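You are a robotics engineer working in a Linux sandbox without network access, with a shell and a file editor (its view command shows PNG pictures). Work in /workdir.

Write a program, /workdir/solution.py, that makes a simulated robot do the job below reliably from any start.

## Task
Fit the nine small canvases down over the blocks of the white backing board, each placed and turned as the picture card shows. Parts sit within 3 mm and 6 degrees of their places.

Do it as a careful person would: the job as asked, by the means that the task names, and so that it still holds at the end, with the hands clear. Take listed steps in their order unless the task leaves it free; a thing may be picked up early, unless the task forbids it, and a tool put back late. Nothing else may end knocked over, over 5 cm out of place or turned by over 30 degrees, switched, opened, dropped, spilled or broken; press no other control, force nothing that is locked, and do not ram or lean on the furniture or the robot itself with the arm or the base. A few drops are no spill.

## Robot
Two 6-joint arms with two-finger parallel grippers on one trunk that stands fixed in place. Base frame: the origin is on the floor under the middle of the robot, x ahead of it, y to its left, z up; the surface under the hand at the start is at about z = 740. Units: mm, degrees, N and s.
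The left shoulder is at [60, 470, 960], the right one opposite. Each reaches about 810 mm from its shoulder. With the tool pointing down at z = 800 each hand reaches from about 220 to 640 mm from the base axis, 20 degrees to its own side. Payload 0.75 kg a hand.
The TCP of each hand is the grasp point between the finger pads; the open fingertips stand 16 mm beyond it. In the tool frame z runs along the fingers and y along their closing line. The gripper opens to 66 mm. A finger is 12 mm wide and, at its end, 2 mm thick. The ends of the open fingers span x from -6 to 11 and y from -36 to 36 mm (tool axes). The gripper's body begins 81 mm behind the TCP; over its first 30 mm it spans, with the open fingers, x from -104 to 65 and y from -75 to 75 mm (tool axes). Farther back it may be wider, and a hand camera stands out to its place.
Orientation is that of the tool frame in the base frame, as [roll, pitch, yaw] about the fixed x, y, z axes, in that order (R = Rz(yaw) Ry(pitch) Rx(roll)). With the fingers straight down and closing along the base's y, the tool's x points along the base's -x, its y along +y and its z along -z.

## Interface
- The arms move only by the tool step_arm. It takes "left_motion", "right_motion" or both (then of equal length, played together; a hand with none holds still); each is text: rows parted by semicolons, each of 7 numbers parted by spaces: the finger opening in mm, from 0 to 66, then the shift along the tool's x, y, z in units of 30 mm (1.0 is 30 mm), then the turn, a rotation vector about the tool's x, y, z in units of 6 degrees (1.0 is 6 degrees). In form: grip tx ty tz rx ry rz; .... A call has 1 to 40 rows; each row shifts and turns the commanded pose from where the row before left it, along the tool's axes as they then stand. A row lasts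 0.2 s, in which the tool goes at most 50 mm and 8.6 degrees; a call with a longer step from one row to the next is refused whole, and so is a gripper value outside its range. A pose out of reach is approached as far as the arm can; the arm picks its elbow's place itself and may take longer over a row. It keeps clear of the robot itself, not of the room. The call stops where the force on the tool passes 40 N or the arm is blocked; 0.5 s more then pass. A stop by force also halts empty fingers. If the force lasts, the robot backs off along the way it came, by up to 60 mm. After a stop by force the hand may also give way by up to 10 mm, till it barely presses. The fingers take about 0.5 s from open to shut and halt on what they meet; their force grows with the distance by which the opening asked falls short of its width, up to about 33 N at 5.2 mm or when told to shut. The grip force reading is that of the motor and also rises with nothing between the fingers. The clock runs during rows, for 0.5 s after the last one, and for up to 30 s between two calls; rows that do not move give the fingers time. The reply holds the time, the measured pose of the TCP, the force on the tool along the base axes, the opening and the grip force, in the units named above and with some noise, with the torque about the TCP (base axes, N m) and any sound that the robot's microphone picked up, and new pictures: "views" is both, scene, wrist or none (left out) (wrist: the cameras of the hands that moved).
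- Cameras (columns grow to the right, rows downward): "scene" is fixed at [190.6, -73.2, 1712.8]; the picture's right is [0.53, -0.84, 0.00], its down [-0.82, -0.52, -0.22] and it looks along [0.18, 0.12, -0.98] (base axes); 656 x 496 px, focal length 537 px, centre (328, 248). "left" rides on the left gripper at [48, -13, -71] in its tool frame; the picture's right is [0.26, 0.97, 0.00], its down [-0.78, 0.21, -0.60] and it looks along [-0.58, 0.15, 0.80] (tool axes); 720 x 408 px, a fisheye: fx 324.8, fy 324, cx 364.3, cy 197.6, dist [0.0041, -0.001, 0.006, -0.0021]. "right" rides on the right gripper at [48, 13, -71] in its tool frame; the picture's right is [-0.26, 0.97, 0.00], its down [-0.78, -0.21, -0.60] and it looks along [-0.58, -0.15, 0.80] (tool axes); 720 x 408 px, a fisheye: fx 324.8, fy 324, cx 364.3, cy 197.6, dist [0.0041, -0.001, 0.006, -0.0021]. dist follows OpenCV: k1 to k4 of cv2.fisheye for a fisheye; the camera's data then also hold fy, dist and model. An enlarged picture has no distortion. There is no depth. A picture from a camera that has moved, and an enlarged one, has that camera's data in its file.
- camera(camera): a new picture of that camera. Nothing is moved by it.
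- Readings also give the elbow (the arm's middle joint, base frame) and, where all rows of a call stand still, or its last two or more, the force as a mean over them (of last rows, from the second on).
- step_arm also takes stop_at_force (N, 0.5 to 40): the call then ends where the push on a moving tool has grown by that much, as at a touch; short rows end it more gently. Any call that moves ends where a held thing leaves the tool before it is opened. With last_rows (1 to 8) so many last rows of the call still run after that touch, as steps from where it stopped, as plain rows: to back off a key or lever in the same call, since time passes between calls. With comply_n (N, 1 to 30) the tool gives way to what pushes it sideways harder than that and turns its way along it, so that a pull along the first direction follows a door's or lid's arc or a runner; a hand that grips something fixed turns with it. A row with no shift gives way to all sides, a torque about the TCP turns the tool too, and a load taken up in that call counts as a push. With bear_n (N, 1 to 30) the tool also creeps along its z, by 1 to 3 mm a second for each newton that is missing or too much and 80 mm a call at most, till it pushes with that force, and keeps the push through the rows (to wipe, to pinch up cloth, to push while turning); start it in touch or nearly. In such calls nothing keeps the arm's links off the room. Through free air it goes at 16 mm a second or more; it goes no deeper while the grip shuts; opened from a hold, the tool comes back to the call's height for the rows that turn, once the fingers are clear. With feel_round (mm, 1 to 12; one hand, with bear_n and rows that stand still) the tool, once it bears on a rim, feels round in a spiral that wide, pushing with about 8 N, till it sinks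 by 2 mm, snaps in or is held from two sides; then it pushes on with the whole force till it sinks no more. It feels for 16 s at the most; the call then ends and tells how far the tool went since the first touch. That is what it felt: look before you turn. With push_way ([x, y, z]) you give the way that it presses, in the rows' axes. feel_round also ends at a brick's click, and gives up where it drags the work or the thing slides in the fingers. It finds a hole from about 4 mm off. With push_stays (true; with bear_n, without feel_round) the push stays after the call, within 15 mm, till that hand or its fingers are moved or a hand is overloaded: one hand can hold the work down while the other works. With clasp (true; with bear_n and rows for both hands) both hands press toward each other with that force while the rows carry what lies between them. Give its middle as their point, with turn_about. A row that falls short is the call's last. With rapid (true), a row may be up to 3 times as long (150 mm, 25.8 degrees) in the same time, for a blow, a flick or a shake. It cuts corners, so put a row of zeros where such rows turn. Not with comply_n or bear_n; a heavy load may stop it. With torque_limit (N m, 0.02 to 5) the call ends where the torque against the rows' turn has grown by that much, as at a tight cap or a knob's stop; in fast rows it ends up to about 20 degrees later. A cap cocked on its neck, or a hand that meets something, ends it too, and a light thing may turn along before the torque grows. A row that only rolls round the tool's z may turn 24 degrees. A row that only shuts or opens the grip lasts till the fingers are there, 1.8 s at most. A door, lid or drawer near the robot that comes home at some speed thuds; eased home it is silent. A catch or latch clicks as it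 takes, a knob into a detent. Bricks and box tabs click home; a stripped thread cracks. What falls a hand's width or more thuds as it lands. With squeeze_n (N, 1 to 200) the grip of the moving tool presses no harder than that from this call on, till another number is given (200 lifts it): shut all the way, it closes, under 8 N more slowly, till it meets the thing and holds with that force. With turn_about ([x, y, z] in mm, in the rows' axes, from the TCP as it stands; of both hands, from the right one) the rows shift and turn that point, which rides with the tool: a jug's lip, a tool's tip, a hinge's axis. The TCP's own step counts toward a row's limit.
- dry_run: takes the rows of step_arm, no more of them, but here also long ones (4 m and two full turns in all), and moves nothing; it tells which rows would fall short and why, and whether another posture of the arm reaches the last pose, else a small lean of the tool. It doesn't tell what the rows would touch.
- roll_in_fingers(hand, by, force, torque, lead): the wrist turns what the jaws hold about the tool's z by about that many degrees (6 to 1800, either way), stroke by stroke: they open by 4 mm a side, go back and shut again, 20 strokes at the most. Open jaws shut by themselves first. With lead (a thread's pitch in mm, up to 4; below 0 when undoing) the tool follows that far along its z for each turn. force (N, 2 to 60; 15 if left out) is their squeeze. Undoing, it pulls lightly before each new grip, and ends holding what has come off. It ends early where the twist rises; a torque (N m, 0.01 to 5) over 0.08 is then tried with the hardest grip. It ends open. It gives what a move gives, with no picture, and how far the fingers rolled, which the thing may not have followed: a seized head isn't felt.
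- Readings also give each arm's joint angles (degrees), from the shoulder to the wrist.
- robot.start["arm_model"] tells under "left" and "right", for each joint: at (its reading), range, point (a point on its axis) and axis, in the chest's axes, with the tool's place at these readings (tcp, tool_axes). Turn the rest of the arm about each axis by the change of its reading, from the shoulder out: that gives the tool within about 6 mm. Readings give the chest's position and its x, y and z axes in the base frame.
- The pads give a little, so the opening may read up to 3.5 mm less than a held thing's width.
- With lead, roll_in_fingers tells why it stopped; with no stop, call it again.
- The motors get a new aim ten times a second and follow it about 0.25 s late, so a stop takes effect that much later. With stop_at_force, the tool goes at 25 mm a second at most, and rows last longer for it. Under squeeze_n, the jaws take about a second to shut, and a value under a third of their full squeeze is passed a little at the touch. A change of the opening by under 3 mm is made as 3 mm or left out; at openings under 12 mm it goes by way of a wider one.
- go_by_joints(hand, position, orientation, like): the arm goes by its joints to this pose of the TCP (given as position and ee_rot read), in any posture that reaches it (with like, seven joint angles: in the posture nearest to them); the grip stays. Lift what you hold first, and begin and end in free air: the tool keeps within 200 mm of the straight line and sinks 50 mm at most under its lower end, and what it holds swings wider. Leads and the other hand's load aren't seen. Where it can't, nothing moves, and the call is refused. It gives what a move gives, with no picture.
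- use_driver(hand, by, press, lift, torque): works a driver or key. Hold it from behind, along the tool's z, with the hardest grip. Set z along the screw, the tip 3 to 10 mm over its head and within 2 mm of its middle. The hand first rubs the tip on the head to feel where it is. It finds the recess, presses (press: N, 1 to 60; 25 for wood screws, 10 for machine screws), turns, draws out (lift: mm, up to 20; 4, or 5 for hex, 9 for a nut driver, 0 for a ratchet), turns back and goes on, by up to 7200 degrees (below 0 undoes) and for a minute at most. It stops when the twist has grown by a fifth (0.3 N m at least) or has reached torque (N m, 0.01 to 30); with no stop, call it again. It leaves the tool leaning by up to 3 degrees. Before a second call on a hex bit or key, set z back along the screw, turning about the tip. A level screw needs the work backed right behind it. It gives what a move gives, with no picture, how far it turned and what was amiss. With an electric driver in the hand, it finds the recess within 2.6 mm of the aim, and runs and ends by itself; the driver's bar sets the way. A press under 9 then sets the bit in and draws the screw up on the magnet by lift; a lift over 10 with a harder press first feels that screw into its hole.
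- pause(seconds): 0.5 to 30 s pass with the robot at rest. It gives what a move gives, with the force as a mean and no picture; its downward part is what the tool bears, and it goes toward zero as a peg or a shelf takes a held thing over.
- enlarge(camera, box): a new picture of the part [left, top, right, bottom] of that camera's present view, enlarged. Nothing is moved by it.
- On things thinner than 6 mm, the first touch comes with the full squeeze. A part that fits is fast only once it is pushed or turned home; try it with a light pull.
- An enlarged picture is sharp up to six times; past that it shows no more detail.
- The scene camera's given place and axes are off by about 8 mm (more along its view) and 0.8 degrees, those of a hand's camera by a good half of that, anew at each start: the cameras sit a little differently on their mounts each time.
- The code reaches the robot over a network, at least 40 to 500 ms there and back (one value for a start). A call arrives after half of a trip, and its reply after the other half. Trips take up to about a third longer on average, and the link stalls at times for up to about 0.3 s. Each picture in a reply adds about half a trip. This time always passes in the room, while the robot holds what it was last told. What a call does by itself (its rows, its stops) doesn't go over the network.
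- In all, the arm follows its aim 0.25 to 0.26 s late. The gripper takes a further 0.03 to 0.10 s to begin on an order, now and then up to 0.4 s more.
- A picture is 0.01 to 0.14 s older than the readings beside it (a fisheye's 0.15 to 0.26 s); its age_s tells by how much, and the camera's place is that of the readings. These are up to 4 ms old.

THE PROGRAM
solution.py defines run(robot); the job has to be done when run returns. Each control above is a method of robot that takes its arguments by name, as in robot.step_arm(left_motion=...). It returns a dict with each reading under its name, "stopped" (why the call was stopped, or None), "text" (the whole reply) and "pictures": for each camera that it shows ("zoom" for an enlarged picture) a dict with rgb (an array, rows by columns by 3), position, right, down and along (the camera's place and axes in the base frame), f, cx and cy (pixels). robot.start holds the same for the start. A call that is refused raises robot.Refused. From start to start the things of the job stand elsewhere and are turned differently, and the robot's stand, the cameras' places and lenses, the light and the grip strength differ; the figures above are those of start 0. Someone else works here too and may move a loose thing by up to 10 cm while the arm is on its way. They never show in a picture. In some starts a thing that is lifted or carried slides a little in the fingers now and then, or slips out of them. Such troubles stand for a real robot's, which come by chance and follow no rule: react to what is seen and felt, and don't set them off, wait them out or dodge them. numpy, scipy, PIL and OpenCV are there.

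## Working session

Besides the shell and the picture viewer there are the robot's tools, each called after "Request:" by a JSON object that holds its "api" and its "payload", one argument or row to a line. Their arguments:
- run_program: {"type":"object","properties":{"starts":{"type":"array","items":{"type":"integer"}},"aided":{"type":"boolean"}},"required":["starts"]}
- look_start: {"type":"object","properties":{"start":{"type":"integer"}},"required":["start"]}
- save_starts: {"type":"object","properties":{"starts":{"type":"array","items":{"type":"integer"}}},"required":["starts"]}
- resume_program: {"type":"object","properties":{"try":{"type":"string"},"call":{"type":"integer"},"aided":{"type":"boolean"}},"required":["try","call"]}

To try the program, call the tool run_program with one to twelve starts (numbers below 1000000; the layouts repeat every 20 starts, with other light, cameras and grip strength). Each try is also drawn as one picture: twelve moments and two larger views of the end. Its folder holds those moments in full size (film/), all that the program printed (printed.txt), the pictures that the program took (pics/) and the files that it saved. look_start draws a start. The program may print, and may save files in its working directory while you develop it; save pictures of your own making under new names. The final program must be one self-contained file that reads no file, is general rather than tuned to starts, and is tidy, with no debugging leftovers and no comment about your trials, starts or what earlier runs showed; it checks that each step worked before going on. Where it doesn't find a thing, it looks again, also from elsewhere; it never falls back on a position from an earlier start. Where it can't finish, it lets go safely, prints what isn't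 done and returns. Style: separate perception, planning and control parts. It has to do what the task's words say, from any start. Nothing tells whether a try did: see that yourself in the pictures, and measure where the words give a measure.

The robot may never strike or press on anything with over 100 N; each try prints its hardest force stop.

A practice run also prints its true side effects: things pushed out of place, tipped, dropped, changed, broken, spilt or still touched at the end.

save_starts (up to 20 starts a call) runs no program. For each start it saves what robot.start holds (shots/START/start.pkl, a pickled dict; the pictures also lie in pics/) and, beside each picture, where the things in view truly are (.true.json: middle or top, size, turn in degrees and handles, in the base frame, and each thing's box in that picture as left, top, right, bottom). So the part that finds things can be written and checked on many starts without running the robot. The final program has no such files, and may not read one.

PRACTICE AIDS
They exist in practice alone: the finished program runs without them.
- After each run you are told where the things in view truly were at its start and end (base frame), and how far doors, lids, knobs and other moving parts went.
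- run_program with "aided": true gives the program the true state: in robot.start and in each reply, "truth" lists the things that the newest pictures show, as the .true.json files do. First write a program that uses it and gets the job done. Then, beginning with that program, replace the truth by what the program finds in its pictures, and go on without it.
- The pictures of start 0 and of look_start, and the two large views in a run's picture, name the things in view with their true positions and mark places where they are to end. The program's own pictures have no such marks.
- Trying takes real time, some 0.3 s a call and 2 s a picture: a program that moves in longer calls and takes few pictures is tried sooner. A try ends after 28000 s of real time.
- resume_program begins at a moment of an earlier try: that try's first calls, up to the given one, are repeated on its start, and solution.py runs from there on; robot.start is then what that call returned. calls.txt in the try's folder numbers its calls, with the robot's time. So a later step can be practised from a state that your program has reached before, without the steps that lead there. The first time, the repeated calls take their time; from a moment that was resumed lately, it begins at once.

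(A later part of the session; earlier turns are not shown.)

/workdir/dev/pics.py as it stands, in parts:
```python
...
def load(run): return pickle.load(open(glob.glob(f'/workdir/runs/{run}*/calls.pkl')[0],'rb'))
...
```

```bash
cd /workdir; cat src/c_model.py src/d_plan.py
```

```text
# ----------------------------------------------------------------------- arm model

def rotations(axis, angles):
    """Rotation matrices about y or z, for an array of angles in degrees."""
    cos, sin = np.cos(np.radians(angles)), np.sin(np.radians(angles))
    i, j = (2, 0) if axis == "y" else (0, 1)
    matrices = np.zeros(np.shape(angles) + (3, 3)) + np.eye(3)
    matrices[..., i, i], matrices[..., i, j], matrices[..., j, i], matrices[..., j, j] = cos, -sin, sin, cos
    return matrices


class Kinematics:
    """An arm's angles: azimuth, upper arm from the vertical, elbow, forearm roll, wrist bend, spin."""

    LEAST_BEND = 16.0

    def __init__(self, start, hand):
        model, moving = start["arm_model"][hand], [0, 1, 3, 4, 5, 6]
        chest = frame(start["chest position"], squared_up(np.transpose(start["chest axes"])))
        self.shoulder, elbow, wrist = apply(chest, np.array(model["point"])[[1, 3, 5]])
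        tool = chest @ frame(model["tcp"], squared_up(np.transpose(model["tool_axes"])))
        self.upper_arm, self.forearm = norm(elbow - self.shoulder), norm(wrist - elbow)
        self.hand = norm(tool[:3, 3] - wrist)
        angles = self.angles(tool)
        own_axes = [untwist(self.pose(angles + nudge) @ inv(tool))[3:] for nudge in np.eye(6) * 5]
        signs = np.sign((own_axes * (np.array(model["axis"])[moving] @ chest[:3, :3].T)).sum(1))
        room = np.array(model["range"])[moving] - np.array(model["at"])[moving, None]
        self.low, self.high = np.sort(angles[:, None] + signs[:, None] * room, axis=1).T
        self.low[2] = max(self.low[2], self.LEAST_BEND)
        self.low[4] = self.LEAST_BEND

    def pose(self, angles):
        upper = rotations("z", angles[0]) @ rotations("y", angles[1])
        fore = upper @ rotations("y", angles[2])
        tool = fore @ rotations("z", angles[3]) @ rotations("y", angles[4]) @ rotations("z", angles[5])
        return frame(self.shoulder + self.upper_arm * upper[:, 2] + self.forearm * fore[:, 2]
                     + self.hand * tool[:, 2], tool)

    def angles(self, poses):
        """For one tool pose or an array of them; out of reach, the elbow is straight."""
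        x, y, z = np.moveaxis(poses[..., :3, 3] - self.hand * poses[..., :3, 2] - self.shoulder, -1, 0)
        a, b = self.upper_arm, self.forearm
        bend = np.arccos(np.clip((x * x + y * y + z * z - a * a - b * b) / (2 * a * b), -1, 1))
        lift = np.arctan2(np.hypot(x, y), z) - np.arctan2(b * np.sin(bend), a + b * np.cos(bend))
        azimuth, lift, bend = np.degrees([np.arctan2(y, x), lift, bend])
        m = np.swapaxes(rotations("z", azimuth) @ rotations("y", lift + bend), -1, -2) @ poses[..., :3, :3]
        wrist = np.degrees([np.arctan2(m[..., 1, 2], m[..., 0, 2]), np.arccos(np.clip(m[..., 2, 2], -1, 1)),
                            np.arctan2(m[..., 2, 1], -m[..., 2, 0])])
        return np.stack([azimuth, lift, bend, *wrist], -1)

    def room(self, angles):
        """Degrees left to the nearer end of each joint."""
        return np.minimum(angles - self.low, self.high - angles)

    def levers(self, angles):
        """The reach of the hand's weight about the shoulder and the elbow, as shares of the longest."""
        upper, fore = np.sin(np.radians([angles[..., 1], angles[..., 1] + angles[..., 2]]))
        return (upper + fore) / 2, fore


class Calibration:
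    """Where a hand and its camera truly are for the angles that the motors read.

    A Kalman filter over the base's pose in the world, the joints' offsets, their sag and
    the camera's mount, fed by the camera poses that sightings of the board give.
    """

    BASE, OFFSETS, SAG, MOUNT = slice(0, 6), slice(6, 12), slice(12, 14), slice(14, 20)
    SPREAD = np.r_[20, 20, 6, np.radians([0.1, 0.1, 1.5]), 1.2, 0.7, 0.7, 3.5, 2.5, 2.5, 0.4, 0.4,
                   4.5, 4.5, 4.5, np.radians([0.4, 0.4, 0.4])]
    DRIFT = np.r_[0.3, 0.3, 0.15, np.radians([0, 0, 0.03]), np.zeros(14)]
    JITTER = pose_spread(0.2, 0.07)
    SETTLED_AFTER = 10

    def __init__(self, kinematics, mount, base):
        self.kinematics, self.nominal_mount, self.nominal_base = kinematics, mount, base
        self.state, self.covariance = np.zeros(20), np.diag(self.SPREAD ** 2)
        self.sightings = []

    def base(self, state):
        return twist(state[self.BASE]) @ self.nominal_base

    def errors(self, angles, state):
        errors = np.zeros_like(angles) + state[self.OFFSETS]
        errors[..., 1:3] += state[self.SAG] * np.stack(self.kinematics.levers(angles), -1)
        return errors

    def tool(self, angles, state=None):
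        state = self.state if state is None else state
        return self.base(state) @ self.kinematics.pose(angles + self.errors(angles, state))

    def mount(self, state=None):
        return self.nominal_mount @ twist((self.state if state is None else state)[self.MOUNT])

    def camera(self, angles, state=None):
        return self.tool(angles, state) @ self.mount(state)

    def angles(self, tools):
        """What the motors must read for the tool to be at these poses of the world."""
        true = self.kinematics.angles(inv(self.base(self.state)) @ tools)
        return true - self.errors(true - self.state[self.OFFSETS], self.state)

    def jacobian(self, angles, state):
        back = inv(self.camera(angles, state))
        return np.stack([untwist(back @ self.camera(angles, state + nudge)) / nudge.sum()
                         for nudge in np.diag(self.SPREAD * 1e-3)], 1)

    def camera_spread(self, angles):
        jacobian = self.jacobian(angles, self.state)
        return jacobian @ (self.covariance + np.diag(self.DRIFT ** 2)) @ jacobian.T + self.JITTER

    def allow_for_nudge(self):
        """Whatever touches the board may shift it a little between its corner stops."""
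        self.covariance = self.covariance + np.diag((3 * self.DRIFT) ** 2)

    def learn(self, angles, fit):
        """Takes in a sighting. While there are few, all are taken in anew round the best state so far."""
        self.sightings.append((angles, fit))
        if len(self.sightings) > self.SETTLED_AFTER:
            self.update(angles, fit, self.state, self.DRIFT)
            return
        for _ in range(2):
            about, self.state, self.covariance = self.state, np.zeros(20), np.diag(self.SPREAD ** 2)
            for sighting in self.sightings:
                self.update(*sighting, about, 0 * self.DRIFT)

    def update(self, angles, fit, about, drift):
        covariance = self.covariance + np.diag(drift ** 2)
        jacobian = self.jacobian(angles, about)
        surprise = untwist(inv(self.camera(angles, about)) @ fit.pose) - jacobian @ (self.state - about)
        noise = self.JITTER + inv(fit.information / 4 + inv(pose_spread(300, 90)))
        gain = covariance @ jacobian.T @ inv(jacobian @ covariance @ jacobian.T + noise)
        self.state = self.state + gain @ surprise
        covariance = covariance - gain @ jacobian @ covariance
        self.covariance = (covariance + covariance.T) / 2


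def read_pose(reply, hand):
    roll, pitch, yaw = reply[hand + "_ee_rot"]
    return shift(*reply[hand + "_position"]) @ turn("z", yaw) @ turn("y", pitch) @ turn("x", roll)


# ------------------------------------------------------------------------ planning

BODY = np.vstack([box_outline(low, high) for low, high in (
    ([-35, -80, -116], [35, 80, -76]), ([30, -38, -116], [70, 38, -66]),
    ([-96, -26, -150], [-35, 26, -89]), ([-108, -26, -150], [-96, 26, -99]), ([-40, -40, -240], [40, 40, -116]))])
TRUNK_FRONT = 168.0         # in the base frame
CRUISE_Z = 35.0             # of the lowest point of a hand and its load on the way
APPROACH = 40.0             # from a grasp back to where the hand takes its look


def hand_outline(opening):
    return np.vstack([finger_outline(opening, 1), finger_outline(opening, -1), BODY])


class Boxes:
    """Solid boxes, each given as a pose and its lowest and highest corner in that frame."""

    def __init__(self, boxes):
        self.into = np.array([inv(pose @ shift(*np.add(low, high) / 2)) for pose, low, high in boxes])
        self.half = np.array([np.subtract(high, low) / 2 for _, low, high in boxes])

    def distance(self, points):
        """From the nearest of the points to the nearest box; below zero inside one."""
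        beyond = abs(self.into[:, :3, :3] @ points.T + self.into[:, :3, 3:]) - self.half[..., None]
        return float((norm(np.maximum(beyond, 0), axis=1) + np.minimum(beyond.max(1), 0)).min())


class Table:
    """What is known of the things on the table, in the world frame."""

    GROUND = [(np.eye(4), [-900, -900, -200], [900, 900, TABLE_Z]), (np.eye(4), [*-MAT_HALF, -50], [*MAT_HALF, MAT_Z])]
    OTHER_THINGS = Boxes([(turn("z", angle), [-500, MAT_HALF[1] + beyond, -50], [500, 900, height])
                          for angle in (0, 180) for beyond, height in ((20, 15), (60, 55), (125, 125))])

    def __init__(self, base):
        self.base = base
        self.card = None
        self.canvases = {}
        self.unclear = []           # places where a canvas may have shifted unseen
        self.set_ring(0)

    def set_ring(self, side):
        """The ring marks the top of the picture."""
        self.ring = turn("z", 90 * side)
        self.seats = {cell: self.ring @ seat(cell) for cell in CELLS}

    def standing(self, *but):
        """Everything that rises above the mat, but for the canvases of the given cells."""
        boxes = [(np.eye(4), [-BOARD_HALF, -BOARD_HALF, -50], [BOARD_HALF, BOARD_HALF, 0]),
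                 (self.ring, [BOARD_HALF, -12, -50], [BOARD_HALF + 22, 12, -2]),
                 (self.base, [-200, -600, 0], [TRUNK_FRONT, 600, 1300])]
        boxes += [(shift(*corner * (BOARD_HALF - 9)), [-19, -19, -50], [19, 19, -2]) for corner in SQUARE]
        boxes += [(pose, [-BLOCK_HALF, -BLOCK_HALF, -50], [BLOCK_HALF, BLOCK_HALF, BLOCK_HEIGHT - CANVAS_HEIGHT])
                  for pose in self.seats.values()]
        boxes += [(pose, *CANVAS_BOX) for cell, pose in self.canvases.items() if cell not in but]
        if self.card is None:
            return boxes + [(shift(MAT_HALF[0] + 10), [0, -500, -50], [400, 500, 260])]
        return boxes + [(self.card, [-250, -175, -250], [130, 255, 0])]

    def obstacles(self, *but):
        return Boxes(self.GROUND + self.standing(*but))

    def crowd(self, cell):
        """What this canvas must keep away from when it is set down on the mat."""
        return Boxes(self.standing(cell) + [(shift(*place), [-55, -55, -80], [55, 55, 20]) for place in self.unclear])

    def loose(self):
        return [cell for cell in self.canvases if not self.is_fitted(cell)]

    def touching(self, cell):
        """The other loose canvases that may lean on this one."""
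        box = Boxes([(self.canvases[cell], *CANVAS_BOX)])
        return [other for other in self.loose()
                if other != cell and box.distance(apply(self.canvases[other], CANVAS_OUTLINE)) < 4]

    def is_fitted(self, cell):
        if cell not in self.canvases:
            return False
        off = untwist(inv(self.seats[cell]) @ self.canvases[cell])
        return norm(off[:2]) < 2.5 and abs(off[2] - 0.5) < 2.2 and np.degrees(norm(off[3:])) < 4.5

    def is_free(self, cell):
        """Whether no other canvas lies on this cell's seat."""
        others = [(pose, *CANVAS_BOX) for other, pose in self.canvases.items() if other != cell]
        column = np.vstack([apply(shift(z=z) @ self.seats[cell], CANVAS_OUTLINE) for z in (0, CANVAS_HEIGHT)])
        return not others or Boxes(others).distance(column) > 2

    def is_in_the_way(self, cell):
        """Whether a loose canvas lies on the board or on another canvas."""
        return self.canvases[cell][2, 3] > MAT_Z + CANVAS_HEIGHT + 6


def grasp_choices():
    """Tool poses in a canvas's frame that pinch two of its sides, and how awkward each is."""
    grasps, costs = [], []
    leans = (-24, -16, -8, 0, 8, 16, 24, 32, 38, 43, 47)
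    for side, lean, along, shallow in itertools.product((0, 90, 180, 270), leans, (0, -15, 15), (0, 1)):
        depth = 13 - 6.5 * abs(np.sin(np.radians(lean))) - 4 * shallow
        if depth > 6.5:
            grasps.append(turn("z", side) @ shift(along, 0, -depth) @ FINGERS_DOWN @ turn("y", lean)
                          @ shift(*-FINGERTIP))
            costs.append((lean / (22 if lean > 0 else 16)) ** 2 + 0.8 * (along != 0) + 3.0 * shallow)
    return np.array(grasps), np.array(costs)


def resting_places():
    """Poses on the mat where a canvas can wait to be taken anew."""
    places = [(14 - MAT_HALF[0], y) for y in range(-120, 121, 30)]
    places += itertools.product((-140, -105, -70, -35, 0, 40, 80), (-220, -185, -150, 150, 185, 220))
    return np.array([shift(x, y, MAT_Z + CANVAS_HEIGHT) @ turn("z", angle)
                     for x, y in places for angle in range(0, 360, 15)])


def strain(arm, tools, leeway=0.0):
    """A cost for joints near their ends; infinite out of reach."""
    least, easy = np.array([5, 2.4, 2, 8, 2, 6]), np.array([5, 4, 8, 10, 10, 10])
    spare = (arm.kinematics.room(arm.calibration.angles(tools)) - least) / easy
    return np.where(spare.min(-1) < -leeway, np.inf, 1.5 * (np.maximum(1 - spare, 0) ** 2).sum(-1))


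def cheapest(costs, extra, tries=200):
    """The index with the least cost, and that cost; extra(index) is a share that is slow to work out."""
    best, least = None, np.inf
    for index in np.argsort(costs)[:tries]:
        if costs[index] >= least:
            break
        total = costs[index] + extra(index)
        if total < least:
            best, least = index, total
    return best, least


@dataclass
class Hold:
    arm: "Arm"
    cell: tuple
    grasp: np.ndarray       # the tool's pose in the canvas's frame


class Planner:
    """Chooses which hand takes which canvas how, and whether it must be set down on the way."""

    GRASPS, GRASP_COSTS = grasp_choices()
    RESTS = resting_places()
    OUTLINES = {opening: hand_outline(opening) for opening in (WIDE_OPEN, RELEASE)}

    def __init__(self, arms, table):
        self.arms, self.table = arms, table
        self.failures = []

    def choices(self, cell):
        """Every way to hold a canvas, with its cost; ways that have failed cost more."""
        holds = [Hold(arm, cell, grasp) for arm in self.arms for grasp in self.GRASPS]
        costs = np.tile(self.GRASP_COSTS, len(self.arms))
        for failed in self.failures:
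            costs = costs + [2.0 * (hold.arm is failed.arm and cell == failed.cell
                                    and difference(hold.grasp, failed.grasp)[1] < 12) for hold in holds]
        return holds, costs

    def strains(self, holds, poses, leeway=0.0):
        """The strain of each hold on a canvas at one pose, or at each of several."""
        costs = np.empty(poses.shape[:-2] + (len(holds),))
        stops = poses, poses @ shift(z=APPROACH), shift(z=APPROACH) @ poses
        for arm in self.arms:
            own = [k for k, hold in enumerate(holds) if hold.arm is arm]
            if own:
                grasps = np.array([holds[k].grasp for k in own])
                costs[..., own] = np.max([strain(arm, stop[..., None, :, :] @ grasps, leeway) for stop in stops], 0)
        return costs

    def crowding(self, hold, pose, opening, obstacles):
        """A cost for coming near other things on the way to and from a hold; infinite if it would touch."""
        outline = apply(pose @ hold.grasp, self.OUTLINES[opening])
        ways = np.array([np.zeros(3), 12 * pose[:3, 2], APPROACH * pose[:3, 2], [0, 0, 15]])
        gap = obstacles.distance((outline + ways[:, None]).reshape(-1, 3))
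        if gap < 1.0:
            return np.inf
        return 0.5 * max(4 - gap, 0) ** 2 + 0.5 * max(5 - Table.OTHER_THINGS.distance(outline), 0)

    def allows(self, hold, pose, opening):
        """Whether a move that is under way can go on; it may use up some of the margin it was planned with."""
        crowding = self.crowding(hold, pose, opening, self.table.obstacles(hold.cell))
        return self.strains([hold], pose, leeway=0.2)[0] + crowding < np.inf

    def can_put(self, hold, target):
        if target is self.table.seats[hold.cell]:
            is_clear = self.table.is_free(hold.cell)
        else:
            is_clear = self.table.crowd(hold.cell).distance(apply(target, CANVAS_OUTLINE)) > 4
        return is_clear and self.allows(hold, target, RELEASE)

    def all_costs(self, holds, costs, pose, opening):
        obstacles = self.table.obstacles(holds[0].cell)
        costs = costs + self.strains(holds, pose)
        return np.array([cost + self.crowding(hold, pose, opening, obstacles) if cost < np.inf else cost
                         for hold, cost in zip(holds, costs)])

    def destination(self, holds, costs):
        """The best of these holds and where it is to take the canvas: its seat, or else a resting place."""
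        cell = holds[0].cell
        direct = self.all_costs(holds, costs, self.table.seats[cell], RELEASE)
        if not self.table.is_free(cell):
            direct[:] = np.inf
        if direct.min() < 9:
            return holds[direct.argmin()], self.table.seats[cell]
        next_holds, next_costs = self.choices(cell)
        next_costs = self.all_costs(next_holds, next_costs, self.table.seats[cell], RELEASE)
        (holds, costs), (next_holds, next_costs), best_direct = (
            possible(holds, costs), possible(next_holds, next_costs), holds[direct.argmin()])
        if not holds or not next_holds:
            return (best_direct, self.table.seats[cell]) if direct.min() < np.inf else None
        putting = costs + self.strains(holds, self.RESTS)
        taking = next_costs + self.strains(next_holds, self.RESTS)
        second_rest = 30 + norm(self.RESTS[:, :2, 3] + [MAT_HALF[0], 0], axis=1) / 20
        obstacles, crowd = self.table.obstacles(cell), self.table.crowd(cell)
        chosen = {}
        bounds = putting.min(1) + np.minimum(taking.min(1), second_rest)

        def rest_crowding(index):
            rest = self.RESTS[index]
            gap = crowd.distance(apply(rest, CANVAS_OUTLINE))
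            if gap < 6:
                return np.inf
            chosen[index], put = cheapest(
                putting[index], lambda k: self.crowding(holds[k], rest, RELEASE, obstacles), 12)
            take = cheapest(taking[index], lambda k: self.crowding(next_holds[k], rest, WIDE_OPEN, obstacles), 12)[1]
            return put + min(take, second_rest[index]) - bounds[index] + 0.15 * max(14 - gap, 0)

        index, least = cheapest(bounds, rest_crowding, len(bounds))
        if direct.min() < least + 5:
            return best_direct, self.table.seats[cell]
        return None if index is None else (holds[chosen[index]], self.RESTS[index])

    def seat_cost(self, cell, obstacles):
        """The cost of the easiest way to reach a seat."""
        holds, costs = self.choices(cell)
        seat_pose = self.table.seats[cell]
        return cheapest(costs + self.strains(holds, seat_pose),
                        lambda k: self.crowding(holds[k], seat_pose, RELEASE, obstacles))[1]

    def next_move(self, cells):
        """A hold on one of these canvases and its destination.

        Those that lie in the way or have seats that are hard to reach come first; those that
        have given trouble, or would leave no room to fit another, come last.
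        """
        table = self.table
        unfitted = [cell for cell in CELLS if not table.is_fitted(cell)]
        hardness = {cell: self.seat_cost(cell, table.obstacles(*unfitted)) for cell in unfitted}
        tight = [cell for cell in unfitted if 2 < hardness[cell] < np.inf]

        def rank(cell):
            beside = Boxes(table.GROUND + table.standing(*unfitted) + [(table.seats[cell], *CANVAS_BOX)])
            shuts_out = any(self.seat_cost(other, beside) == np.inf for other in tight if other != cell)
            failures = sum(failed.cell == cell for failed in self.failures)
            return shuts_out, not table.is_free(cell), failures / 2 - hardness[cell] - 3 * table.is_in_the_way(cell)

        for cell in sorted(cells, key=rank):
            holds, costs = self.choices(cell)
            move = self.destination(holds, self.all_costs(holds, costs, table.canvases[cell], WIDE_OPEN))
            if move:
                return move
        return None


def possible(holds, costs):
    return [hold for hold, cost in zip(holds, costs) if cost < np.inf], costs[costs < np.inf]


def sweep(calibration, start, goal, stride):
    """Tool poses that take the fingertips along a straight line, easing in and out."""
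    ends = calibration.angles(np.array([start, goal]))
    tips = np.array([apply(start, FINGERTIP), apply(goal, FINGERTIP)])
    turning = sum(difference(calibration.tool(a), calibration.tool(b))[1]
                  for a, b in itertools.pairwise(np.linspace(*ends, 7)))
    count = int(max(norm(tips[1] - tips[0]) / stride, turning / 7.6) + 2.3)
    speeds = np.minimum(np.minimum(np.arange(count), np.arange(count)[::-1]) / 2.5 + 0.3, 1)
    shares = np.cumsum(speeds) / speeds.sum()
    poses = [calibration.tool(ends[0] + share * (ends[1] - ends[0])) for share in shares]
    return [shift(*tips[0] + share * (tips[1] - tips[0]) - apply(pose, FINGERTIP)) @ pose
            for share, pose in zip(shares, poses)]


def route(arm, goal, outline, obstacles):
    """Tool poses that go straight up, across at a clear height, and down to the goal.

    Where the straight way across is blocked, either end of it is moved toward the robot or away.
    """
    def gap(pose):
        return obstacles.distance(apply(pose, outline))

    start, best, best_score = arm.tool, None, -np.inf
    detours = (0, 0), (-60, -60), (-120, -120), (60, 60), (60, 0), (0, 60), (120, 0), (0, 120), (-80, 0), (0, -80)
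    for (x_first, x_last), higher in itertools.product(detours, (0, 30, 80)):
        first, last = (shift(z=max(CRUISE_Z + higher - apply(pose, outline)[:, 2].min(), 0)) @ pose
                       for pose in (start, goal))
        stops = [start, first, shift(x_first) @ first, shift(x_last) @ last, last, goal]
        legs = [sweep(arm.calibration, a, b, 36) if a is not b and difference(a, b)[0] > 0.01 else []
                for a, b in zip(stops, stops[1:])]
        poses = sum(legs, []) or [goal]
        angles = arm.calibration.angles(np.array(poses))
        if arm.kinematics.room(angles).min() < -0.5 or abs(np.diff(angles, axis=0)).max(initial=0) > 40:
            continue
        score = min(map(gap, sum(legs[1:4], [first]))) - min(10, gap(first) - 1, gap(last) - 1)
        if score >= 0:
            return poses
        if score > best_score:
            best, best_score = poses, score
    if best_score < -6:
        raise Trouble(f"no clear way for the {arm.hand} hand")
    return best


def viewpoint(arm, obstacles, place, distance, tilt, spin=0.0, through=FINGERTIP):
    """A tool pose whose camera sees a place past a point of the tool, from the arm's side; None if there is none.

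    The line of sight leans from the vertical by the tilt, or by more where the reach needs it.
    """
    eye = arm.calibration.mount()[:3, 3]
    sight = unit(np.subtract(through, eye))
    across = unit(np.cross(sight, [1, 0, 0]))
    aim = inv(frame(eye + distance * sight, np.stack([np.cross(across, sight), across, sight], 1)))
    away = np.subtract(place, arm.shoulder)
    heading = np.degrees(np.arctan2(away[1], away[0]))
    for more, aside in itertools.product((0, 8, 16, 24, 32, -8), (0, 30, -30)):
        tool = shift(*place) @ turn("z", heading + aside) @ turn("y", -tilt - more) @ turn("z", spin) @ FINGERS_DOWN @ aim
        outline = apply(tool, Planner.OUTLINES[WIDE_OPEN])
        if strain(arm, tool) < 1 and min(obstacles.distance(outline), Table.OTHER_THINGS.distance(outline)) > 25:
            return tool
    return None
```

```bash
cd /workdir; cat src/e_control.py src/f_job.py
```

```text
# ------------------------------------------------------------------------- control

class Slack:
    """How far a joint's command must lead its reading before the joint moves, either way."""

    def __init__(self, kinematics):
        self.kinematics = kinematics
        self.learned = np.zeros((2, 6))

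    def leads(self, angles):
        """For falling and for rising angles; lifting the arm takes most."""
        lifting = 2.7 * self.kinematics.levers(angles)[0]
        return self.learned + [[-0.15, -lifting, -0.6, -0.2, -0.25, -0.22], [0.15, 0.1, 0.25, 0.2, 0.25, 0.22]]

    def commands(self, angles, path):
        """Commands that take the joints along a path, and the way that each joint went last."""
        ways, commands = np.zeros(6), []
        for wanted in path:
            moving = abs(wanted - angles) > [0.04, 0.05, 0.06, 0.1, 0.1, 0.4]
            ways = np.where(moving, np.sign(wanted - angles), ways)
            angles = np.where(moving, wanted, angles)
            falling, rising = self.leads(angles)
            commands.append(angles + (falling + rising) / 2 + ways * (rising - falling) / 2)
        return commands, ways

    def learn(self, ways, short_by):
        self.learned += 0.6 * np.clip(short_by, -0.4, 0.4) * [ways < 0, ways > 0]
        self.learned = np.clip(self.learned, -0.8, 0.8)


def rows_between(poses, opening):
    """The rows of step_arm that lead through these poses."""
    rows = []
    for start, end in zip(poses, poses[1:]):
        distance, angle = difference(start, end)
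        parts = int(max(distance / 48, angle / 8.3)) + 1
        step = untwist(inv(start) @ end) / parts
        stops = [twist(k * step) for k in range(parts + 1)]
        for a, b in zip(stops, stops[1:]):
            row = untwist(inv(a) @ b)
            rows.append(" ".join(f"{value:.5f}" for value in (opening, *row[:3] / 30, *np.degrees(row[3:]) / 6)))
    return rows


class Arm:
    """One arm with its gripper and camera. Poses given to it are true tool poses in the world."""

    def __init__(self, robot, hand):
        self.robot, self.hand = robot, hand
        self.camera = Camera(robot, hand)
        self.kinematics = Kinematics(robot.start, hand)
        self.slack = Slack(self.kinematics)
        self.calibration = None
        self.opening = WIDE_OPEN
        self.home = shift(250, np.sign(self.kinematics.shoulder[1]) * 420, TABLE_IN_BASE + 260) @ FINGERS_DOWN
        self.take(robot.start)
        self.command = read_pose(robot.start, hand)

    def take(self, reply):
        self.reply = reply
        self.angles = self.kinematics.angles(read_pose(reply, self.hand))
        self.width = reply[self.hand + "_grip_width"]

    def locate(self, base):
        """Starts a new calibration from the pose of the robot's base in the world."""
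        start = self.robot.start
        mount = inv(read_pose(start, self.hand)) @ camera_pose(start["pictures"][self.hand])
        self.calibration = Calibration(self.kinematics, mount, base)
        self.shoulder = apply(base, self.kinematics.shoulder)

    @property
    def tool(self):
        return self.calibration.tool(self.angles)

    def set_command(self, pose):
        """Goes by the joints to a pose of the base frame; afterwards the command is known exactly."""
        m = pose[:3, :3]
        orientation = np.degrees([np.arctan2(m[2, 1], m[2, 2]), -np.arcsin(m[2, 0]), np.arctan2(m[1, 0], m[0, 0])])
        self.take(self.robot.go_by_joints(hand=self.hand, position=pose[:3, 3].tolist(),
                                          orientation=orientation.tolist(),
                                          like=self.reply[self.hand + "_joint angles"]))
        self.command = pose

    def play(self, commands):
        """Runs through commands of the base frame, and waits a moment at the last."""
        rows = rows_between([self.command, *commands, commands[-1]], self.opening)
        for first in range(0, len(rows), 40):
            self.take(self.robot.step_arm(**{self.hand + "_motion": "; ".join(rows[first:first + 40])}))
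            if self.reply["stopped"]:
                reason, self.command = self.reply["stopped"], read_pose(self.reply, self.hand)
                self.set_command(self.resting_command())
                raise Trouble(f"the {self.hand} arm stopped: {reason}")
        self.command = commands[-1]

    def resting_command(self):
        """The command under which the arm stays where it is and presses on nothing."""
        return self.kinematics.pose(self.slack.commands(self.angles, [self.angles])[0][0])

    def follow(self, tools, touching=False):
        path = self.calibration.angles(np.array(tools))
        commands, ways = self.slack.commands(self.angles, path)
        self.play([self.kinematics.pose(command) for command in commands])
        if touching:
            return
        if difference(self.tool, tools[-1])[0] > 15:
            self.set_command(self.command)
        else:
            self.slack.learn(ways, path[-1] - self.angles)

    def glide(self, goal, touching=False):
        """Slowly and straight."""
        self.follow(sweep(self.calibration, self.tool, goal, 10), touching)

    def miss(self, goal, point):
        """How far a point of the tool is from where the goal puts it."""
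        return apply(self.tool, point) - apply(goal, point)

    def settle(self, goal, point, within):
        """Glides to the goal and corrects till that point is within so many mm of it, along each axis."""
        self.glide(goal)
        for _ in range(6):
            if (abs(self.miss(goal, point)) < within).all():
                return
            self.follow([goal])

    def grip(self, opening):
        """Moves the fingers, with the arm at ease."""
        self.play([self.resting_command()])
        self.opening = opening
        self.play([self.command] * 3)

    def view(self, picture=None):
        """What the hand's camera shows, without the fingers."""
        view = View(picture or self.camera.picture(), self.calibration.camera(self.angles))
        tool = self.tool
        view.open = view.without([apply(tool, finger_outline(self.width, side)) for side in (1, -1)], 2)
        return view


# ------------------------------------------------------------------------- the job

class Job:
    MOST_STEPS, MOST_SETBACKS = 120, 9
    BOARD_RANGE = shift(450, 0, TABLE_IN_BASE - TABLE_Z), 330, range(-42, 43, 6)
    CALIBRATION_VIEWS = ((240, 10, 0), (210, 30, 0), (190, 10, 75), (170, 10, 150), (190, 25, -150), (170, 10, -75))
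    BETWEEN_FINGERS = (-30.0, 0.0, -12.0)
    CARD_PLACES = [(280, y, 100) for y in (-60, -130, 10, -200, 80)]
    SEARCH_PLACES = [(x, side * y, 0) for side in (1, -1) for x, y in
                     ((-130, 60), (-110, 220), (0, 200), (110, 220), (90, 50), (100, 350), (-90, 350))]
    NUDGES = ((0, 0), (0.8, 0), (1.5, 0), (1.8, 70), (1.8, -70), (2.5, 0))      # mm past the middle, degrees aside

    def __init__(self, robot):
        self.scene = Camera(robot, "scene")
        self.mishaps = Trouble, robot.Refused, ValueError, cv2.error
        self.arms = [Arm(robot, "left"), Arm(robot, "right")]
        self.working = None         # the arm that is away from its home
        self.attempt = self.target = self.held = self.taken_at = None
        self.table = self.planner = self.scene_pose = None
        self.ring_evidence = np.zeros(4)
        self.paintings = {}
        self.setbacks = 0           # in a row
        self.vain_searches = Counter()
        self.confirmed = set()      # cells that were seen fitted since the last canvas was handled

    # -- getting about

    def travel(self, arm, goal):
        if self.working is not arm:
            self.park()
        self.working = arm
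        outline = hand_outline(arm.width)
        if self.held:
            outline = np.vstack([outline, apply(inv(self.held.grasp), CANVAS_OUTLINE)])
        arm.follow(route(arm, goal, outline, self.table.obstacles()))

    def park(self):
        arm = self.working
        if arm:
            self.travel(arm, arm.calibration.tool(arm.kinematics.angles(arm.home)))
            self.working = None

    def go_to_see(self, place, distance, tilt, arms=None, **aim):
        """Brings a hand's camera to bear on a place; gives that arm, or None if none can."""
        nearest = sorted(self.arms, key=lambda arm: norm(arm.shoulder - place) - 60 * (arm is self.working))
        for arm in arms or nearest:
            goal = viewpoint(arm, self.table.obstacles(), place, distance, tilt, **aim)
            if goal is not None:
                self.travel(arm, goal)
                return arm
        return None

    # -- looking

    def scene_view(self, picture=None):
        picture = picture or self.scene.picture()
        return View(picture, self.table.base @ camera_pose(picture) if self.scene_pose is None else self.scene_pose)

    def look(self, arm):
        """Takes a picture with a hand and brings up to date all that it shows; gives the cells of the canvases seen."""
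        view = arm.view()
        if self.held:
            self.check_hold(view)
            view.open = view.without([apply(arm.tool @ inv(self.held.grasp), CANVAS_OUTLINE)], 3)
        spread = 4 * arm.calibration.camera_spread(arm.angles) + pose_spread(1, 0.3)
        fit = fit_board(view, self.table.canvases.values(), spread, (10, 5, 2))
        if fit and len(fit.matched) > 60:
            arm.calibration.learn(arm.angles, fit)
            view.pose = arm.calibration.camera(arm.angles)
        seen = {cell for cell in list(self.table.canvases) if self.follow_canvas(view, cell)}
        found = find_canvases(view, self.missing())
        self.table.canvases.update(found)
        self.confirmed |= {cell for cell in seen if self.table.is_fitted(cell)}
        return seen | set(found)

    def follow_canvas(self, view, cell):
        """Whether the picture shows this canvas; one that should be in full view and is not goes missing."""
        painting, expected = self.paintings[cell], self.table.canvases[cell]
        distance = norm(expected[:3, 3] - view.pose[:3, 3])
        if distance > 290 or not painting.look(view, expected, 0.6):
            return False
        pose, match = painting.fit(view, expected, pose_spread(4, 4))
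        if match < FAIR_MATCH and distance < 230 and painting.look(view, expected, 0.85):
            pose, match = painting.search(view, expected[:3, 3], 24)
            if match < FAIR_MATCH:
                del self.table.canvases[cell]
        if match < FAIR_MATCH:
            return False
        if not self.table.is_fitted(cell) or max(difference(pose, expected)) > distance / 40:
            self.table.canvases[cell] = pose
        return True

    def check_hold(self, view):
        """Measures how the canvas sits in the fingers."""
        hold = self.held
        expected, painting = hold.arm.tool @ inv(hold.grasp), self.paintings[hold.cell]
        pose, match = painting.fit(view, expected, pose_spread(4, 6))
        for angle, drop in itertools.product((0, 15, -15, 30, -30), (0, 6)):
            if match > FAIR_MATCH:
                break
            swung = hold.arm.tool @ shift(*FINGERTIP) @ turn("y", angle) @ shift(*-FINGERTIP) @ inv(hold.grasp)
            pose, match = painting.fit(view, shift(z=-drop) @ swung, pose_spread(6, 12), (7, 4, 2, 0.8))
        if match < FAIR_MATCH:
            raise Trouble("the canvas is not seen in the fingers")
        hold.grasp = inv(pose) @ hold.arm.tool

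    def missing(self):
        held = self.held and self.held.cell
        return {cell: self.paintings[cell] for cell in CELLS if cell not in self.table.canvases and cell != held}

    def search(self):
        """Looks for the canvases whose place is not known: from above, then with the hands."""
        if self.scene_pose is not None:
            self.search_from_above()
        for place in self.SEARCH_PLACES:
            arm = self.missing() and self.go_to_see(place, 230, 10)
            if arm:
                self.look(arm)
        self.vain_searches.update(list(self.missing()))

    def look_afresh(self, place):
        """Forgets the loose canvases round a place and finds them anew."""
        arm = self.go_to_see(place, 200, 10)
        for cell in self.table.loose():
            if norm(self.table.canvases[cell][:3, 3] - place) < 130:
                del self.table.canvases[cell]
        if arm:
            self.look(arm)

    def search_from_above(self):
        self.park()
        scene = self.scene_view()
        for y in (210, -210, 0, 380, -380):
            strip = box_outline([-210, y - 125, 0], [220, y + 125, 20])
            picture = self.missing() and self.scene.enlarged(scene, strip)
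            if picture:
                self.table.canvases.update(find_canvases(self.scene_view(picture), self.missing()))

    # -- getting ready

    def find_the_board(self):
        """Sets up the world frame, from the scene camera or else from a hand's."""
        for arm in self.arms:
            arm.set_command(arm.home)
        base = self.base_from_scene()
        for lean, arm in itertools.product((15, 28, 2), self.arms):
            if base is None:
                base = self.base_from_hand(arm, lean)
        if base is None:
            raise Trouble("the backing board is not to be seen")
        self.table = Table(base)
        self.planner = Planner(self.arms, self.table)
        for arm in self.arms:
            arm.locate(base)

    def base_from_scene(self):
        """The pose of the robot's base in the world, or None; also notes where the scene camera truly is."""
        picture = self.scene.picture()
        scene = View(picture, camera_pose(picture))
        board = find_board(scene, *self.BOARD_RANGE)
        if board is None:
            return None
        scene.pose = inv(board) @ scene.pose
        picture = self.scene.enlarged(scene, box_outline([-135, -135, 0], [135, 135, BLOCK_HEIGHT]))
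        fit = picture and fit_board(View(picture, scene.pose), [], pose_spread(30, 2), (20, 10, 4, 2))
        if not spans_board(fit):
            return None
        self.scene_pose = fit.pose
        return inv(board)

    def base_from_hand(self, arm, lean):
        arm.locate(np.eye(4))
        arm.set_command(shift(305, arm.home[1, 3] / 10, arm.home[2, 3]) @ turn("y", -lean) @ FINGERS_DOWN)
        view = arm.view()
        arm.set_command(arm.home)
        board = find_board(view, *self.BOARD_RANGE)
        if board is None:
            return None
        view.pose = inv(board) @ view.pose
        return inv(board) if spans_board(fit_board(view, [], pose_spread(20, 5), (12, 8, 4, 2))) else None

    def get_ready(self):
        for arm in self.arms:
            self.calibrate(arm)
        self.table.set_ring(self.ring_evidence.argmax())
        self.read_card()

    def calibrate(self, arm):
        """Learns where the hand truly is, by looking at the board from several sides."""
        sightings = arm.calibration.sightings
        for distance, tilt, spin in 2 * self.CALIBRATION_VIEWS:
            if len(sightings) == len(self.CALIBRATION_VIEWS):
                return
            if not self.go_to_see((0, 0, 0), distance, tilt, [arm], spin=spin):
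                continue
            view = arm.view()
            spread = 4 * arm.calibration.camera_spread(arm.angles) + pose_spread(1, 0.3)
            if len(sightings) < 3:
                board = find_board(view, np.eye(4), 90, range(-15, 16, 3))
                if board is None:
                    continue
                view.pose, spread = inv(board) @ view.pose, pose_spread(10, 5)
            fit = fit_board(view, [], spread, (20, 12, 8, 4, 2))
            if spans_board(fit):
                arm.calibration.learn(arm.angles, fit)
                view.pose = fit.pose
                self.ring_evidence += ring_evidence(view)
        if len(sightings) < 4:
            raise Trouble(f"the {arm.hand} hand's camera does not make out the board")

    def read_card_in(self, camera, view, view_of):
        """Tries to take the nine paintings from an enlarged picture of the card; gives the card's pose if seen."""
        card = find_card(view)
        if card is None:
            return None
        half = 1.5 * PITCH * CARD_SCALE
        picture = camera.enlarged(view, apply(card, box_outline([-half, -half, 0], [half, half, 0])))
        close = picture and view_of(picture)
        fitted = close and fit_card(close, card)
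        if fitted is not None:
            paintings = {cell: Painting(close, fitted, cell) for cell in CELLS}
            if all(painting.whole for painting in paintings.values()):
                self.paintings, self.table.card = paintings, fitted
        return card

    def read_card(self):
        seen = find_card(self.scene_view())
        places = ([] if seen is None else [seen[:3, 3]]) + self.CARD_PLACES
        for distance in (430, 480, 430, 500) * 3:
            if not places:
                break
            arm = self.go_to_see(places.pop(0), distance, 68, through=self.BETWEEN_FINGERS)
            seen = arm and self.read_card_in(arm.camera, arm.view(), arm.view)
            if self.paintings:
                return
            if seen is not None:
                places.insert(0, seen[:3, 3])
        self.park()
        self.read_card_in(self.scene, self.scene_view(), self.scene_view)
        if not self.paintings:
            raise Trouble("the picture card cannot be read")

    # -- handling

    def pick(self, hold):
        arm, cell, canvases = hold.arm, hold.cell, self.table.canvases
        planned = canvases[cell]
        self.travel(arm, planned @ shift(z=APPROACH) @ hold.grasp)
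        if cell not in self.look(arm):
            canvases.pop(cell, None)
            raise Trouble("the canvas is not where it was seen")
        if self.table.is_fitted(cell):
            return
        pose = canvases[cell]
        if max(difference(pose, planned)) > 12 or not self.planner.allows(hold, pose, WIDE_OPEN):
            raise Trouble("the canvas lies differently than planned for")
        self.confirmed.clear()
        arm.settle(pose @ shift(z=19) @ hold.grasp, FINGERTIP, (1.5, 1.5, 3))
        arm.settle(pose @ hold.grasp, FINGERTIP, (2, 2, 1.2))
        if norm(arm.miss(pose @ hold.grasp, FINGERTIP)) > 4.5:
            raise Trouble("the fingers did not get down beside the canvas")
        self.table.unclear += [canvases[other][:3, 3] for other in self.table.touching(cell)]
        arm.grip(SQUEEZE)
        del canvases[cell]
        self.held, self.taken_at = Hold(arm, cell, inv(pose) @ arm.tool), arm.tool
        if not self.is_gripping():
            raise Trouble("the fingers did not close on the canvas")
        arm.glide(shift(z=30) @ arm.tool)

    def is_gripping(self):
        return abs(self.held.arm.width - 2 * CANVAS_HALF + 1) < 4

    def deliver(self):
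        """Takes the held canvas to its seat, or to a resting place if it has to be taken anew."""
        hold, arm = self.held, self.held.arm
        if not self.planner.can_put(hold, self.target):
            self.planner.failures.append(self.attempt)
            move = self.planner.destination([hold], np.zeros(1))
            if move is None:
                return self.put_back()
            self.target = move[1]
        if self.setbacks >= 4:
            return self.put_back()
        target = self.target
        self.travel(arm, shift(*target[:2, 3], CRUISE_Z + CANVAS_HEIGHT) @ frame(rotation=target[:3, :3]) @ hold.grasp)
        if not self.is_gripping():
            raise Trouble("the canvas has slipped out of the fingers")
        self.look(arm)
        if not self.planner.can_put(hold, target):
            raise Trouble("there is no room to put the canvas down as planned")
        if target is self.table.seats[hold.cell]:
            self.ease_over_block(hold, target)
        self.set_down(hold, target)
        self.let_go()
        self.look(arm)

    def ease_over_block(self, hold, target):
        """Lowers the canvas with a light touch; while it catches on the block's bevel, it is nudged sideways."""
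        arm, goal, mouth = hold.arm, target @ hold.grasp, apply(inv(hold.grasp), CANVAS_MOUTH)
        aim = 0.4 * unit((arm.shoulder - target[:3, 3]) * [1, 1, 0])      # a touch pushes the hand outward
        arm.settle(shift(*aim[:2], BLOCK_HEIGHT + 4) @ goal, mouth, (0.8, 0.8, 2))
        for nudge, aside in self.NUDGES:
            if nudge:
                aim = apply(turn("z", aside), -nudge * unit(arm.miss(goal, mouth) * [1, 1, 0]))
            arm.glide(shift(*aim[:2], BLOCK_HEIGHT - 6) @ goal, touching=True)
            if arm.miss(goal, mouth)[2] < BLOCK_HEIGHT - 3:
                return
        arm.glide(shift(z=20) @ arm.tool)
        raise Trouble("the canvas did not go over its block")

    def set_down(self, hold, target):
        """Lowers the canvas till it rests; where it seems to stop short, it may have slid in the fingers."""
        arm = hold.arm

        def is_down():
            off = inv(target) @ arm.tool @ inv(hold.grasp)
            return apply(off, CANVAS_MOUTH)[2] + CANVAS_HEIGHT < 2.4

        for beyond in (2.5, 7):
            arm.glide(shift(z=-beyond) @ target @ hold.grasp, touching=True)
            if not is_down():
                self.check_hold(arm.view())
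            if is_down():
                return
        self.table.unclear.append(target[:3, 3])
        arm.glide(shift(z=30) @ arm.tool)
        raise Trouble("the canvas did not go all the way down")

    def put_back(self):
        """Returns the held canvas to where it was taken."""
        arm = self.held.arm
        if self.setbacks < 6:
            self.travel(arm, shift(z=30) @ self.taken_at)
            arm.glide(self.taken_at, touching=True)
        self.let_go()
        self.look(arm)

    def let_go(self):
        hold, arm = self.held, self.held.arm
        if self.is_gripping():
            self.table.canvases[hold.cell] = arm.tool @ inv(hold.grasp)
        self.held = None
        for each in self.arms:
            each.calibration.allow_for_nudge()
        arm.grip(RELEASE)
        arm.glide(shift(z=APPROACH) @ arm.tool)
        arm.grip(WIDE_OPEN)

    # -- the whole

    def step(self):
        """Does the next thing that is needed; False once there is none."""
        if self.table is None:
            self.find_the_board()
        elif not self.paintings:
            self.get_ready()
        elif self.held and self.is_gripping():
            self.deliver()
        elif self.held:
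            self.let_go()
            self.look(self.working)
        elif self.working and self.working.opening != WIDE_OPEN:
            self.working.grip(WIDE_OPEN)
        else:
            return self.next_canvas()
        return True

    def next_canvas(self):
        """With empty hands: searches, picks up or checks a canvas; False if none needs it."""
        self.attempt = None
        loose = self.table.loose()
        unchecked = [cell for cell in self.table.canvases if cell not in loose and cell not in self.confirmed]
        if self.table.unclear:
            self.look_afresh(self.table.unclear.pop())
        elif any(self.vain_searches[cell] < (1 if loose else 3) for cell in self.missing()):
            self.search()
        elif loose and (move := self.planner.next_move(loose)):
            self.attempt, self.target = move
            self.pick(self.attempt)
        elif stuck := [cell for cell in loose if self.vain_searches[cell] < 2]:
            self.vain_searches.update(stuck)
            self.table.unclear += [self.table.canvases[cell][:3, 3] for cell in stuck]
        elif unchecked:
            arm = self.go_to_see(self.table.seats[unchecked[0]][:3, 3] * [0.5, 0.5, 1], 190, 10)
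            if not arm or unchecked[0] not in self.look(arm):
                self.table.canvases.pop(unchecked[0], None)
        else:
            return False
        return True

    def work(self):
        for _ in range(self.MOST_STEPS):
            try:
                if not self.step():
                    return
                self.setbacks = 0
            except self.mishaps as mishap:
                print("Setback:", mishap)
                self.setbacks += 1
                if self.attempt:
                    self.planner.failures.append(self.attempt)
                if self.setbacks > self.MOST_SETBACKS:
                    return

    def finish(self):
        """Sets down what is held and takes the hands out of the way."""
        for _ in range(3):
            try:
                if self.held:
                    self.put_back()
                return self.park()
            except self.mishaps as mishap:
                print("Setback:", mishap)
                self.setbacks += 3


def run(robot):
    job = Job(robot)
    job.work()
    job.finish()
    undone = [cell for cell in CELLS if not (job.table and job.table.is_fitted(cell))]
    for row, column in undone:
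        print(f"Not fitted: the canvas of row {2 - row}, column {2 - column} of the card.")
    if not undone:
        print("All nine canvases are fitted.")
```

```bash
cd /workdir; ls runs/021_start209; grep -n "" runs/021_start209/log.txt | awk -F: '{print}' | grep -E "\[(27[0-9]|28[0-9]|29[0-9]|30[0-9])\]" | cut -c1-220 | head -70
```

```text
calls.pkl
calls.txt
film
film.png
log.txt
pics
printed.txt
solution.py
158:[274]   hold tip [  0.   15.3 -10.4] lean 24.1 roll 0.4 side 89.5 | was tip [-0.6 14.3 -9.8] lean 24.3 roll 0.0 side 89.8 w 49.3 match 0.87
159:[274]   board 86 surprise [-0.6  3.4  0.1]
160:[274]  EASE yellow
161:[277]   settle 3 [-0.2  0.4 -0.1] rot 0.2
162:[278]   touch aim [-0.2  0.4  5. ] at [ 0.1 -1.3  6.7] rot [-0.2  0.1  0.1] [-6.2, 8.8, 3.4]
163:[278]  DOWN yellow SEAT
164:[279]   touch aim [ 0.   0.  -2.5] at [-0.5 -0.7 -0.4] rot [0.1 0.3 0. ] [-9.1, 12.6, 5.9]
165:[285]   board 138 surprise [-0.2  1.1  0.6]
166:[285]   saw yellow [-0.5 -0.8 -0.4] yaw 0.0 slope 0.3 moved 0.0 0.0 match 0.65
167:[285] PICK right teal [-136.3  146.     9.6] yaw 120.2 slope 0.1 tip [  0.    0.  -11.2] lean 16.0 roll 0.0 side 180.0 t 644.6
168:[288]   board 64 surprise [ 0.2 -0.8 -0.4]
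169:[289]   settle 1 [-0.  -0.  -1.6] rot 0.3
170:[290]   settle 1 [1.  0.9 0.7] rot 0.3
171:[296]   hold tip [ 0.8  0.  -6. ] lean 16.2 roll -0.1 side 180.0 | was tip [ 1.6 -4.5 -2.4] lean 16.3 roll 0.6 side 179.9 w 49.3 match 0.92
172:[296]   board 72 surprise [ 0.1 -0.  -0.3]
173:[296]  EASE teal
174:[299]   settle 3 [-0.1  0.1 -0.3] rot 0.4
175:[300]   touch aim [-0.3 -0.2  5. ] at [-0.5 -0.1  5.2] rot [0.2 0.  0. ] [0.7, 1.5, 2.5]
176:[300]  DOWN teal SEAT
177:[301]   touch aim [ 0.   0.  -2.5] at [0.5 0.5 1.1] rot [ 0.2 -0.1  0. ] [-11.3, -9.0, 5.9]
178:[307]   board 103 surprise [-0.2 -0.2  0.3]
179:[307]   saw teal [0.4 0.5 1.1] yaw 0.0 slope 0.2 moved 0.0 0.0 match 0.96
180:[307] PICK left white [-103.9  219.2    9.8] yaw 164.7 slope 0.2 tip [  0.    0.  -10.4] lean 24.0 roll 0.0 side 90.0 t 697.2
```

```bash
cd /workdir; cat dev/tail.py | head -120
```

```text
# ======================================================================= development only
import pickle as _pickle, traceback as _tb, time as _time
np.set_printoptions(precision=1, suppress=True, linewidth=200)
_NAMES = dict(zip(CELLS, 'purple blue teal pink white green red orange yellow'.split()))
_out = None
_calls = []
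def log(*a):
    print(f"[{len(_calls)}]", *a, file=_out, flush=True)
class _Proxy:
    def __init__(s, robot):
        s.robot = robot; s.start = robot.start; s.Refused = robot.Refused
    def __getattr__(s, name):
        def call(**kw):
            r = getattr(s.robot, name)(**kw)
            keep = {k: v for k, v in r.items() if k != 'pictures'}
            keep['pictures'] = {c: {**p, 'rgb': cv2.imencode('.png', np.asarray(p['rgb']))[1]} for c, p in r.get('pictures', {}).items()}
            _calls.append((name, kw, keep))
            if r['stopped']: log('STOPPED', r['stopped'])
            return r
        return call
def _brief(p):
    return f"{p[:3,3]} yaw {np.degrees(np.arctan2(p[1,0],p[0,0])):.1f} slope {slope(p):.1f}"
def _wrap(cls, name, before=None, after=None):
    f = getattr(cls, name)
    def g(s, *a, **k):
        state = before(s, *a, **k) if before else None
        r = f(s, *a, **k)
        if after: after(s, state, r, *a, **k)
        return r
    setattr(cls, name, g)
def _lean(g): return np.degrees(np.arctan2(g[2, 0], -g[2, 2]))
def _grasp(g): return f"tip {apply(g, FINGERTIP)} lean {_lean(g):.1f} roll {np.degrees(np.arcsin(g[2,1])):.1f} side {np.degrees(np.arctan2(-g[0,1], g[1,1])):.1f}"
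_wrap(Job, 'pick', before=lambda s, h: log('PICK', h.arm.hand, _NAMES[h.cell], _brief(s.table.canvases[h.cell]), _grasp(h.grasp), 't', max(a.reply['time'] for a in s.arms)))
def _ease(s, h, t):
    global _aim
    _aim = (t @ h.grasp, apply(inv(h.grasp), CANVAS_MOUTH)); log(' EASE', _NAMES[h.cell]); return len(_calls)
_aim = None
_wrap(Job, 'ease_over_block', before=_ease)
def _down(s, h, t):
    global _aim
    _aim = (t @ h.grasp, apply(inv(h.grasp), CANVAS_MOUTH)); log(' DOWN', _NAMES[h.cell], 'SEAT' if t is s.table.seats[h.cell] else 'REST ' + _brief(t))
_wrap(Job, 'set_down', before=_down)
_wrap(Job, 'put_back', before=lambda s: log('PUTBACK'))
_wrap(Job, 'check_hold', before=lambda s, v: s.held.grasp, after=lambda s, g, r, v: log('  hold', _grasp(s.held.grasp), '| was', _grasp(g), 'w', s.held.arm.width,
      'match %.2f' % s.paintings[s.held.cell].match(v, s.held.arm.tool @ inv(s.held.grasp))))
_wrap(Job, 'search', before=lambda s: log('SEARCH', [_NAMES[c] for c in s.missing()]),
      after=lambda s, st, r: log(' found', {_NAMES[c][:3]: p[:3, 3].round().astype(int).tolist() for c, p in s.table.canvases.items()}))
def _followed(s, e, r, v, c):
    p = s.table.canvases.get(c)
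    if p is None: log('  LOST', _NAMES[c], _brief(e))
    elif c in getattr(s, '_fresh', ()) or max(difference(p, e)) > 6:
        log('  saw', _NAMES[c], 'unmatched' if not r else _brief(inv(s.table.seats[c]) @ p if norm(p[:2,3]-s.table.seats[c][:2,3]) < 25 else p), 'moved %.1f %.1f' % difference(p, e), 'match %.2f' % s.paintings[c].match(v, p))
        s._fresh = [x for x in getattr(s, '_fresh', ()) if x != c]
_wrap(Job, 'follow_canvas', before=lambda s, v, c: s.table.canvases[c], after=_followed)
_wrap(Job, 'look', before=lambda s, a: set(s.table.canvases), after=lambda s, k, r, a: [log('  FOUND', _NAMES[c], _brief(p)) for c, p in s.table.canvases.items() if c not in k])
_wrap(Job, 'let_go', before=lambda s, *a: setattr(s, '_fresh', [s.held.cell]))
_wrap(Job, 'look_afresh', before=lambda s, p: log('AFRESH', p))
_step = Job.step
def _logged_step(s):
    try: return _step(s)
    except Trouble as t: log('TROUBLE', t); raise
    except Exception: log('TROUBLE', _tb.format_exc()); raise
Job.step = _logged_step
_wrap(Job, 'read_card', after=lambda s, st, r: log('CARD', s.table.card[:3, 3], s.table.card[:3, 2] * 100, 'ring', s.ring_evidence))
_wrap(Job, 'find_the_board', after=lambda s, st, r: log('BOARD', _brief(inv(s.table.base))))
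_wrap(Job, 'calibrate', after=lambda s, st, r, a: log('CAL', a.hand, a.calibration.state[6:12], a.calibration.state[14:17], np.sqrt(np.diag(a.calibration.covariance))[14:17]))
def _surprise(s, q, f):
    e = inv(s.camera(q)) @ f.pose
    log('  board', len(f.matched), 'surprise', s.camera(q)[:3, :3] @ (apply(e, [0, -20, 110]) - [0, -20, 110]))
_wrap(Calibration, 'learn', before=_surprise)
_wrap(Arm, 'settle', before=lambda s, *a: len(_calls), after=lambda s, n, r, g, p, w: log('  settle', len(_calls) - n, s.miss(g, p), 'rot %.1f' % difference(s.tool, g)[1]))
def _touched(s, st, r, g, touching=False):
    if touching and _aim: log('  touch aim', apply(g, _aim[1]) - apply(*_aim), 'at', s.miss(*_aim), 'rot', np.degrees(untwist(s.tool @ inv(_aim[0]))[3:]), s.reply[s.hand + '_contact_force'])
_wrap(Arm, 'glide', after=_touched)
_run = run
def run(robot):
    global _out
    _out = open('log.txt', 'w')
    t = _time.process_time()
    try:
        _run(_Proxy(robot))
    except BaseException:
        log(_tb.format_exc()); raise
    finally:
        log('cpu', round(_time.process_time() - t))
        (getattr(robot, "is_replay", 0) is True) or _pickle.dump(({k: v for k, v in robot.start.items()}, _calls), open('calls.pkl', 'wb'))
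```

```bash
cd /workdir; sed -n 285,300p runs/021_start209/calls.txt | cut -c1-260; python3 - <<'E'
import pickle,numpy as np
s,c=pickle.load(open('runs/021_start209/calls.pkl','rb'))
for i in range(285,297):
    n,kw,r=c[i]
    print(i+1,n,len(str(kw).split(';')),r['time'],r['right_position'],r['right_ee_rot'],r['right_contact_force'],r['right_grip_width'],r['right_grasp_force'],r['right_joint angles'])
E
```

```text
285 645.1 s camera
286 650.4 s step_arm
287 655.0 s step_arm
288 655.6 s camera
289 658.0 s step_arm
290 660.0 s step_arm
291 661.5 s step_arm
292 663.6 s step_arm
293 666.0 s step_arm
294 675.0 s step_arm
295 676.4 s step_arm
296 676.9 s camera
297 679.5 s step_arm
298 681.0 s step_arm
299 682.5 s step_arm
300 684.4 s step_arm
286 step_arm 19 650.4 [245.9, -420.1, 999.4] [-179.9, 0.3, 180.0] [0.6, 0.7, -0.8] 66.0 0.1 [15.2, -31.2, 0.0, 130.5, -0.2, 80.5, 15.2]
287 step_arm 18 655.0 [319.6, 84.0, 812.1] [-178.6, -16.7, 122.3] [-9.2, -17.1, 0.6] 66.0 0.1 [59.9, 61.0, 0.0, 38.6, 16.1, 74.3, 113.9]Traceback (most recent call last):
  File "<stdin>", line 5, in <module>
KeyError: 'time'
```

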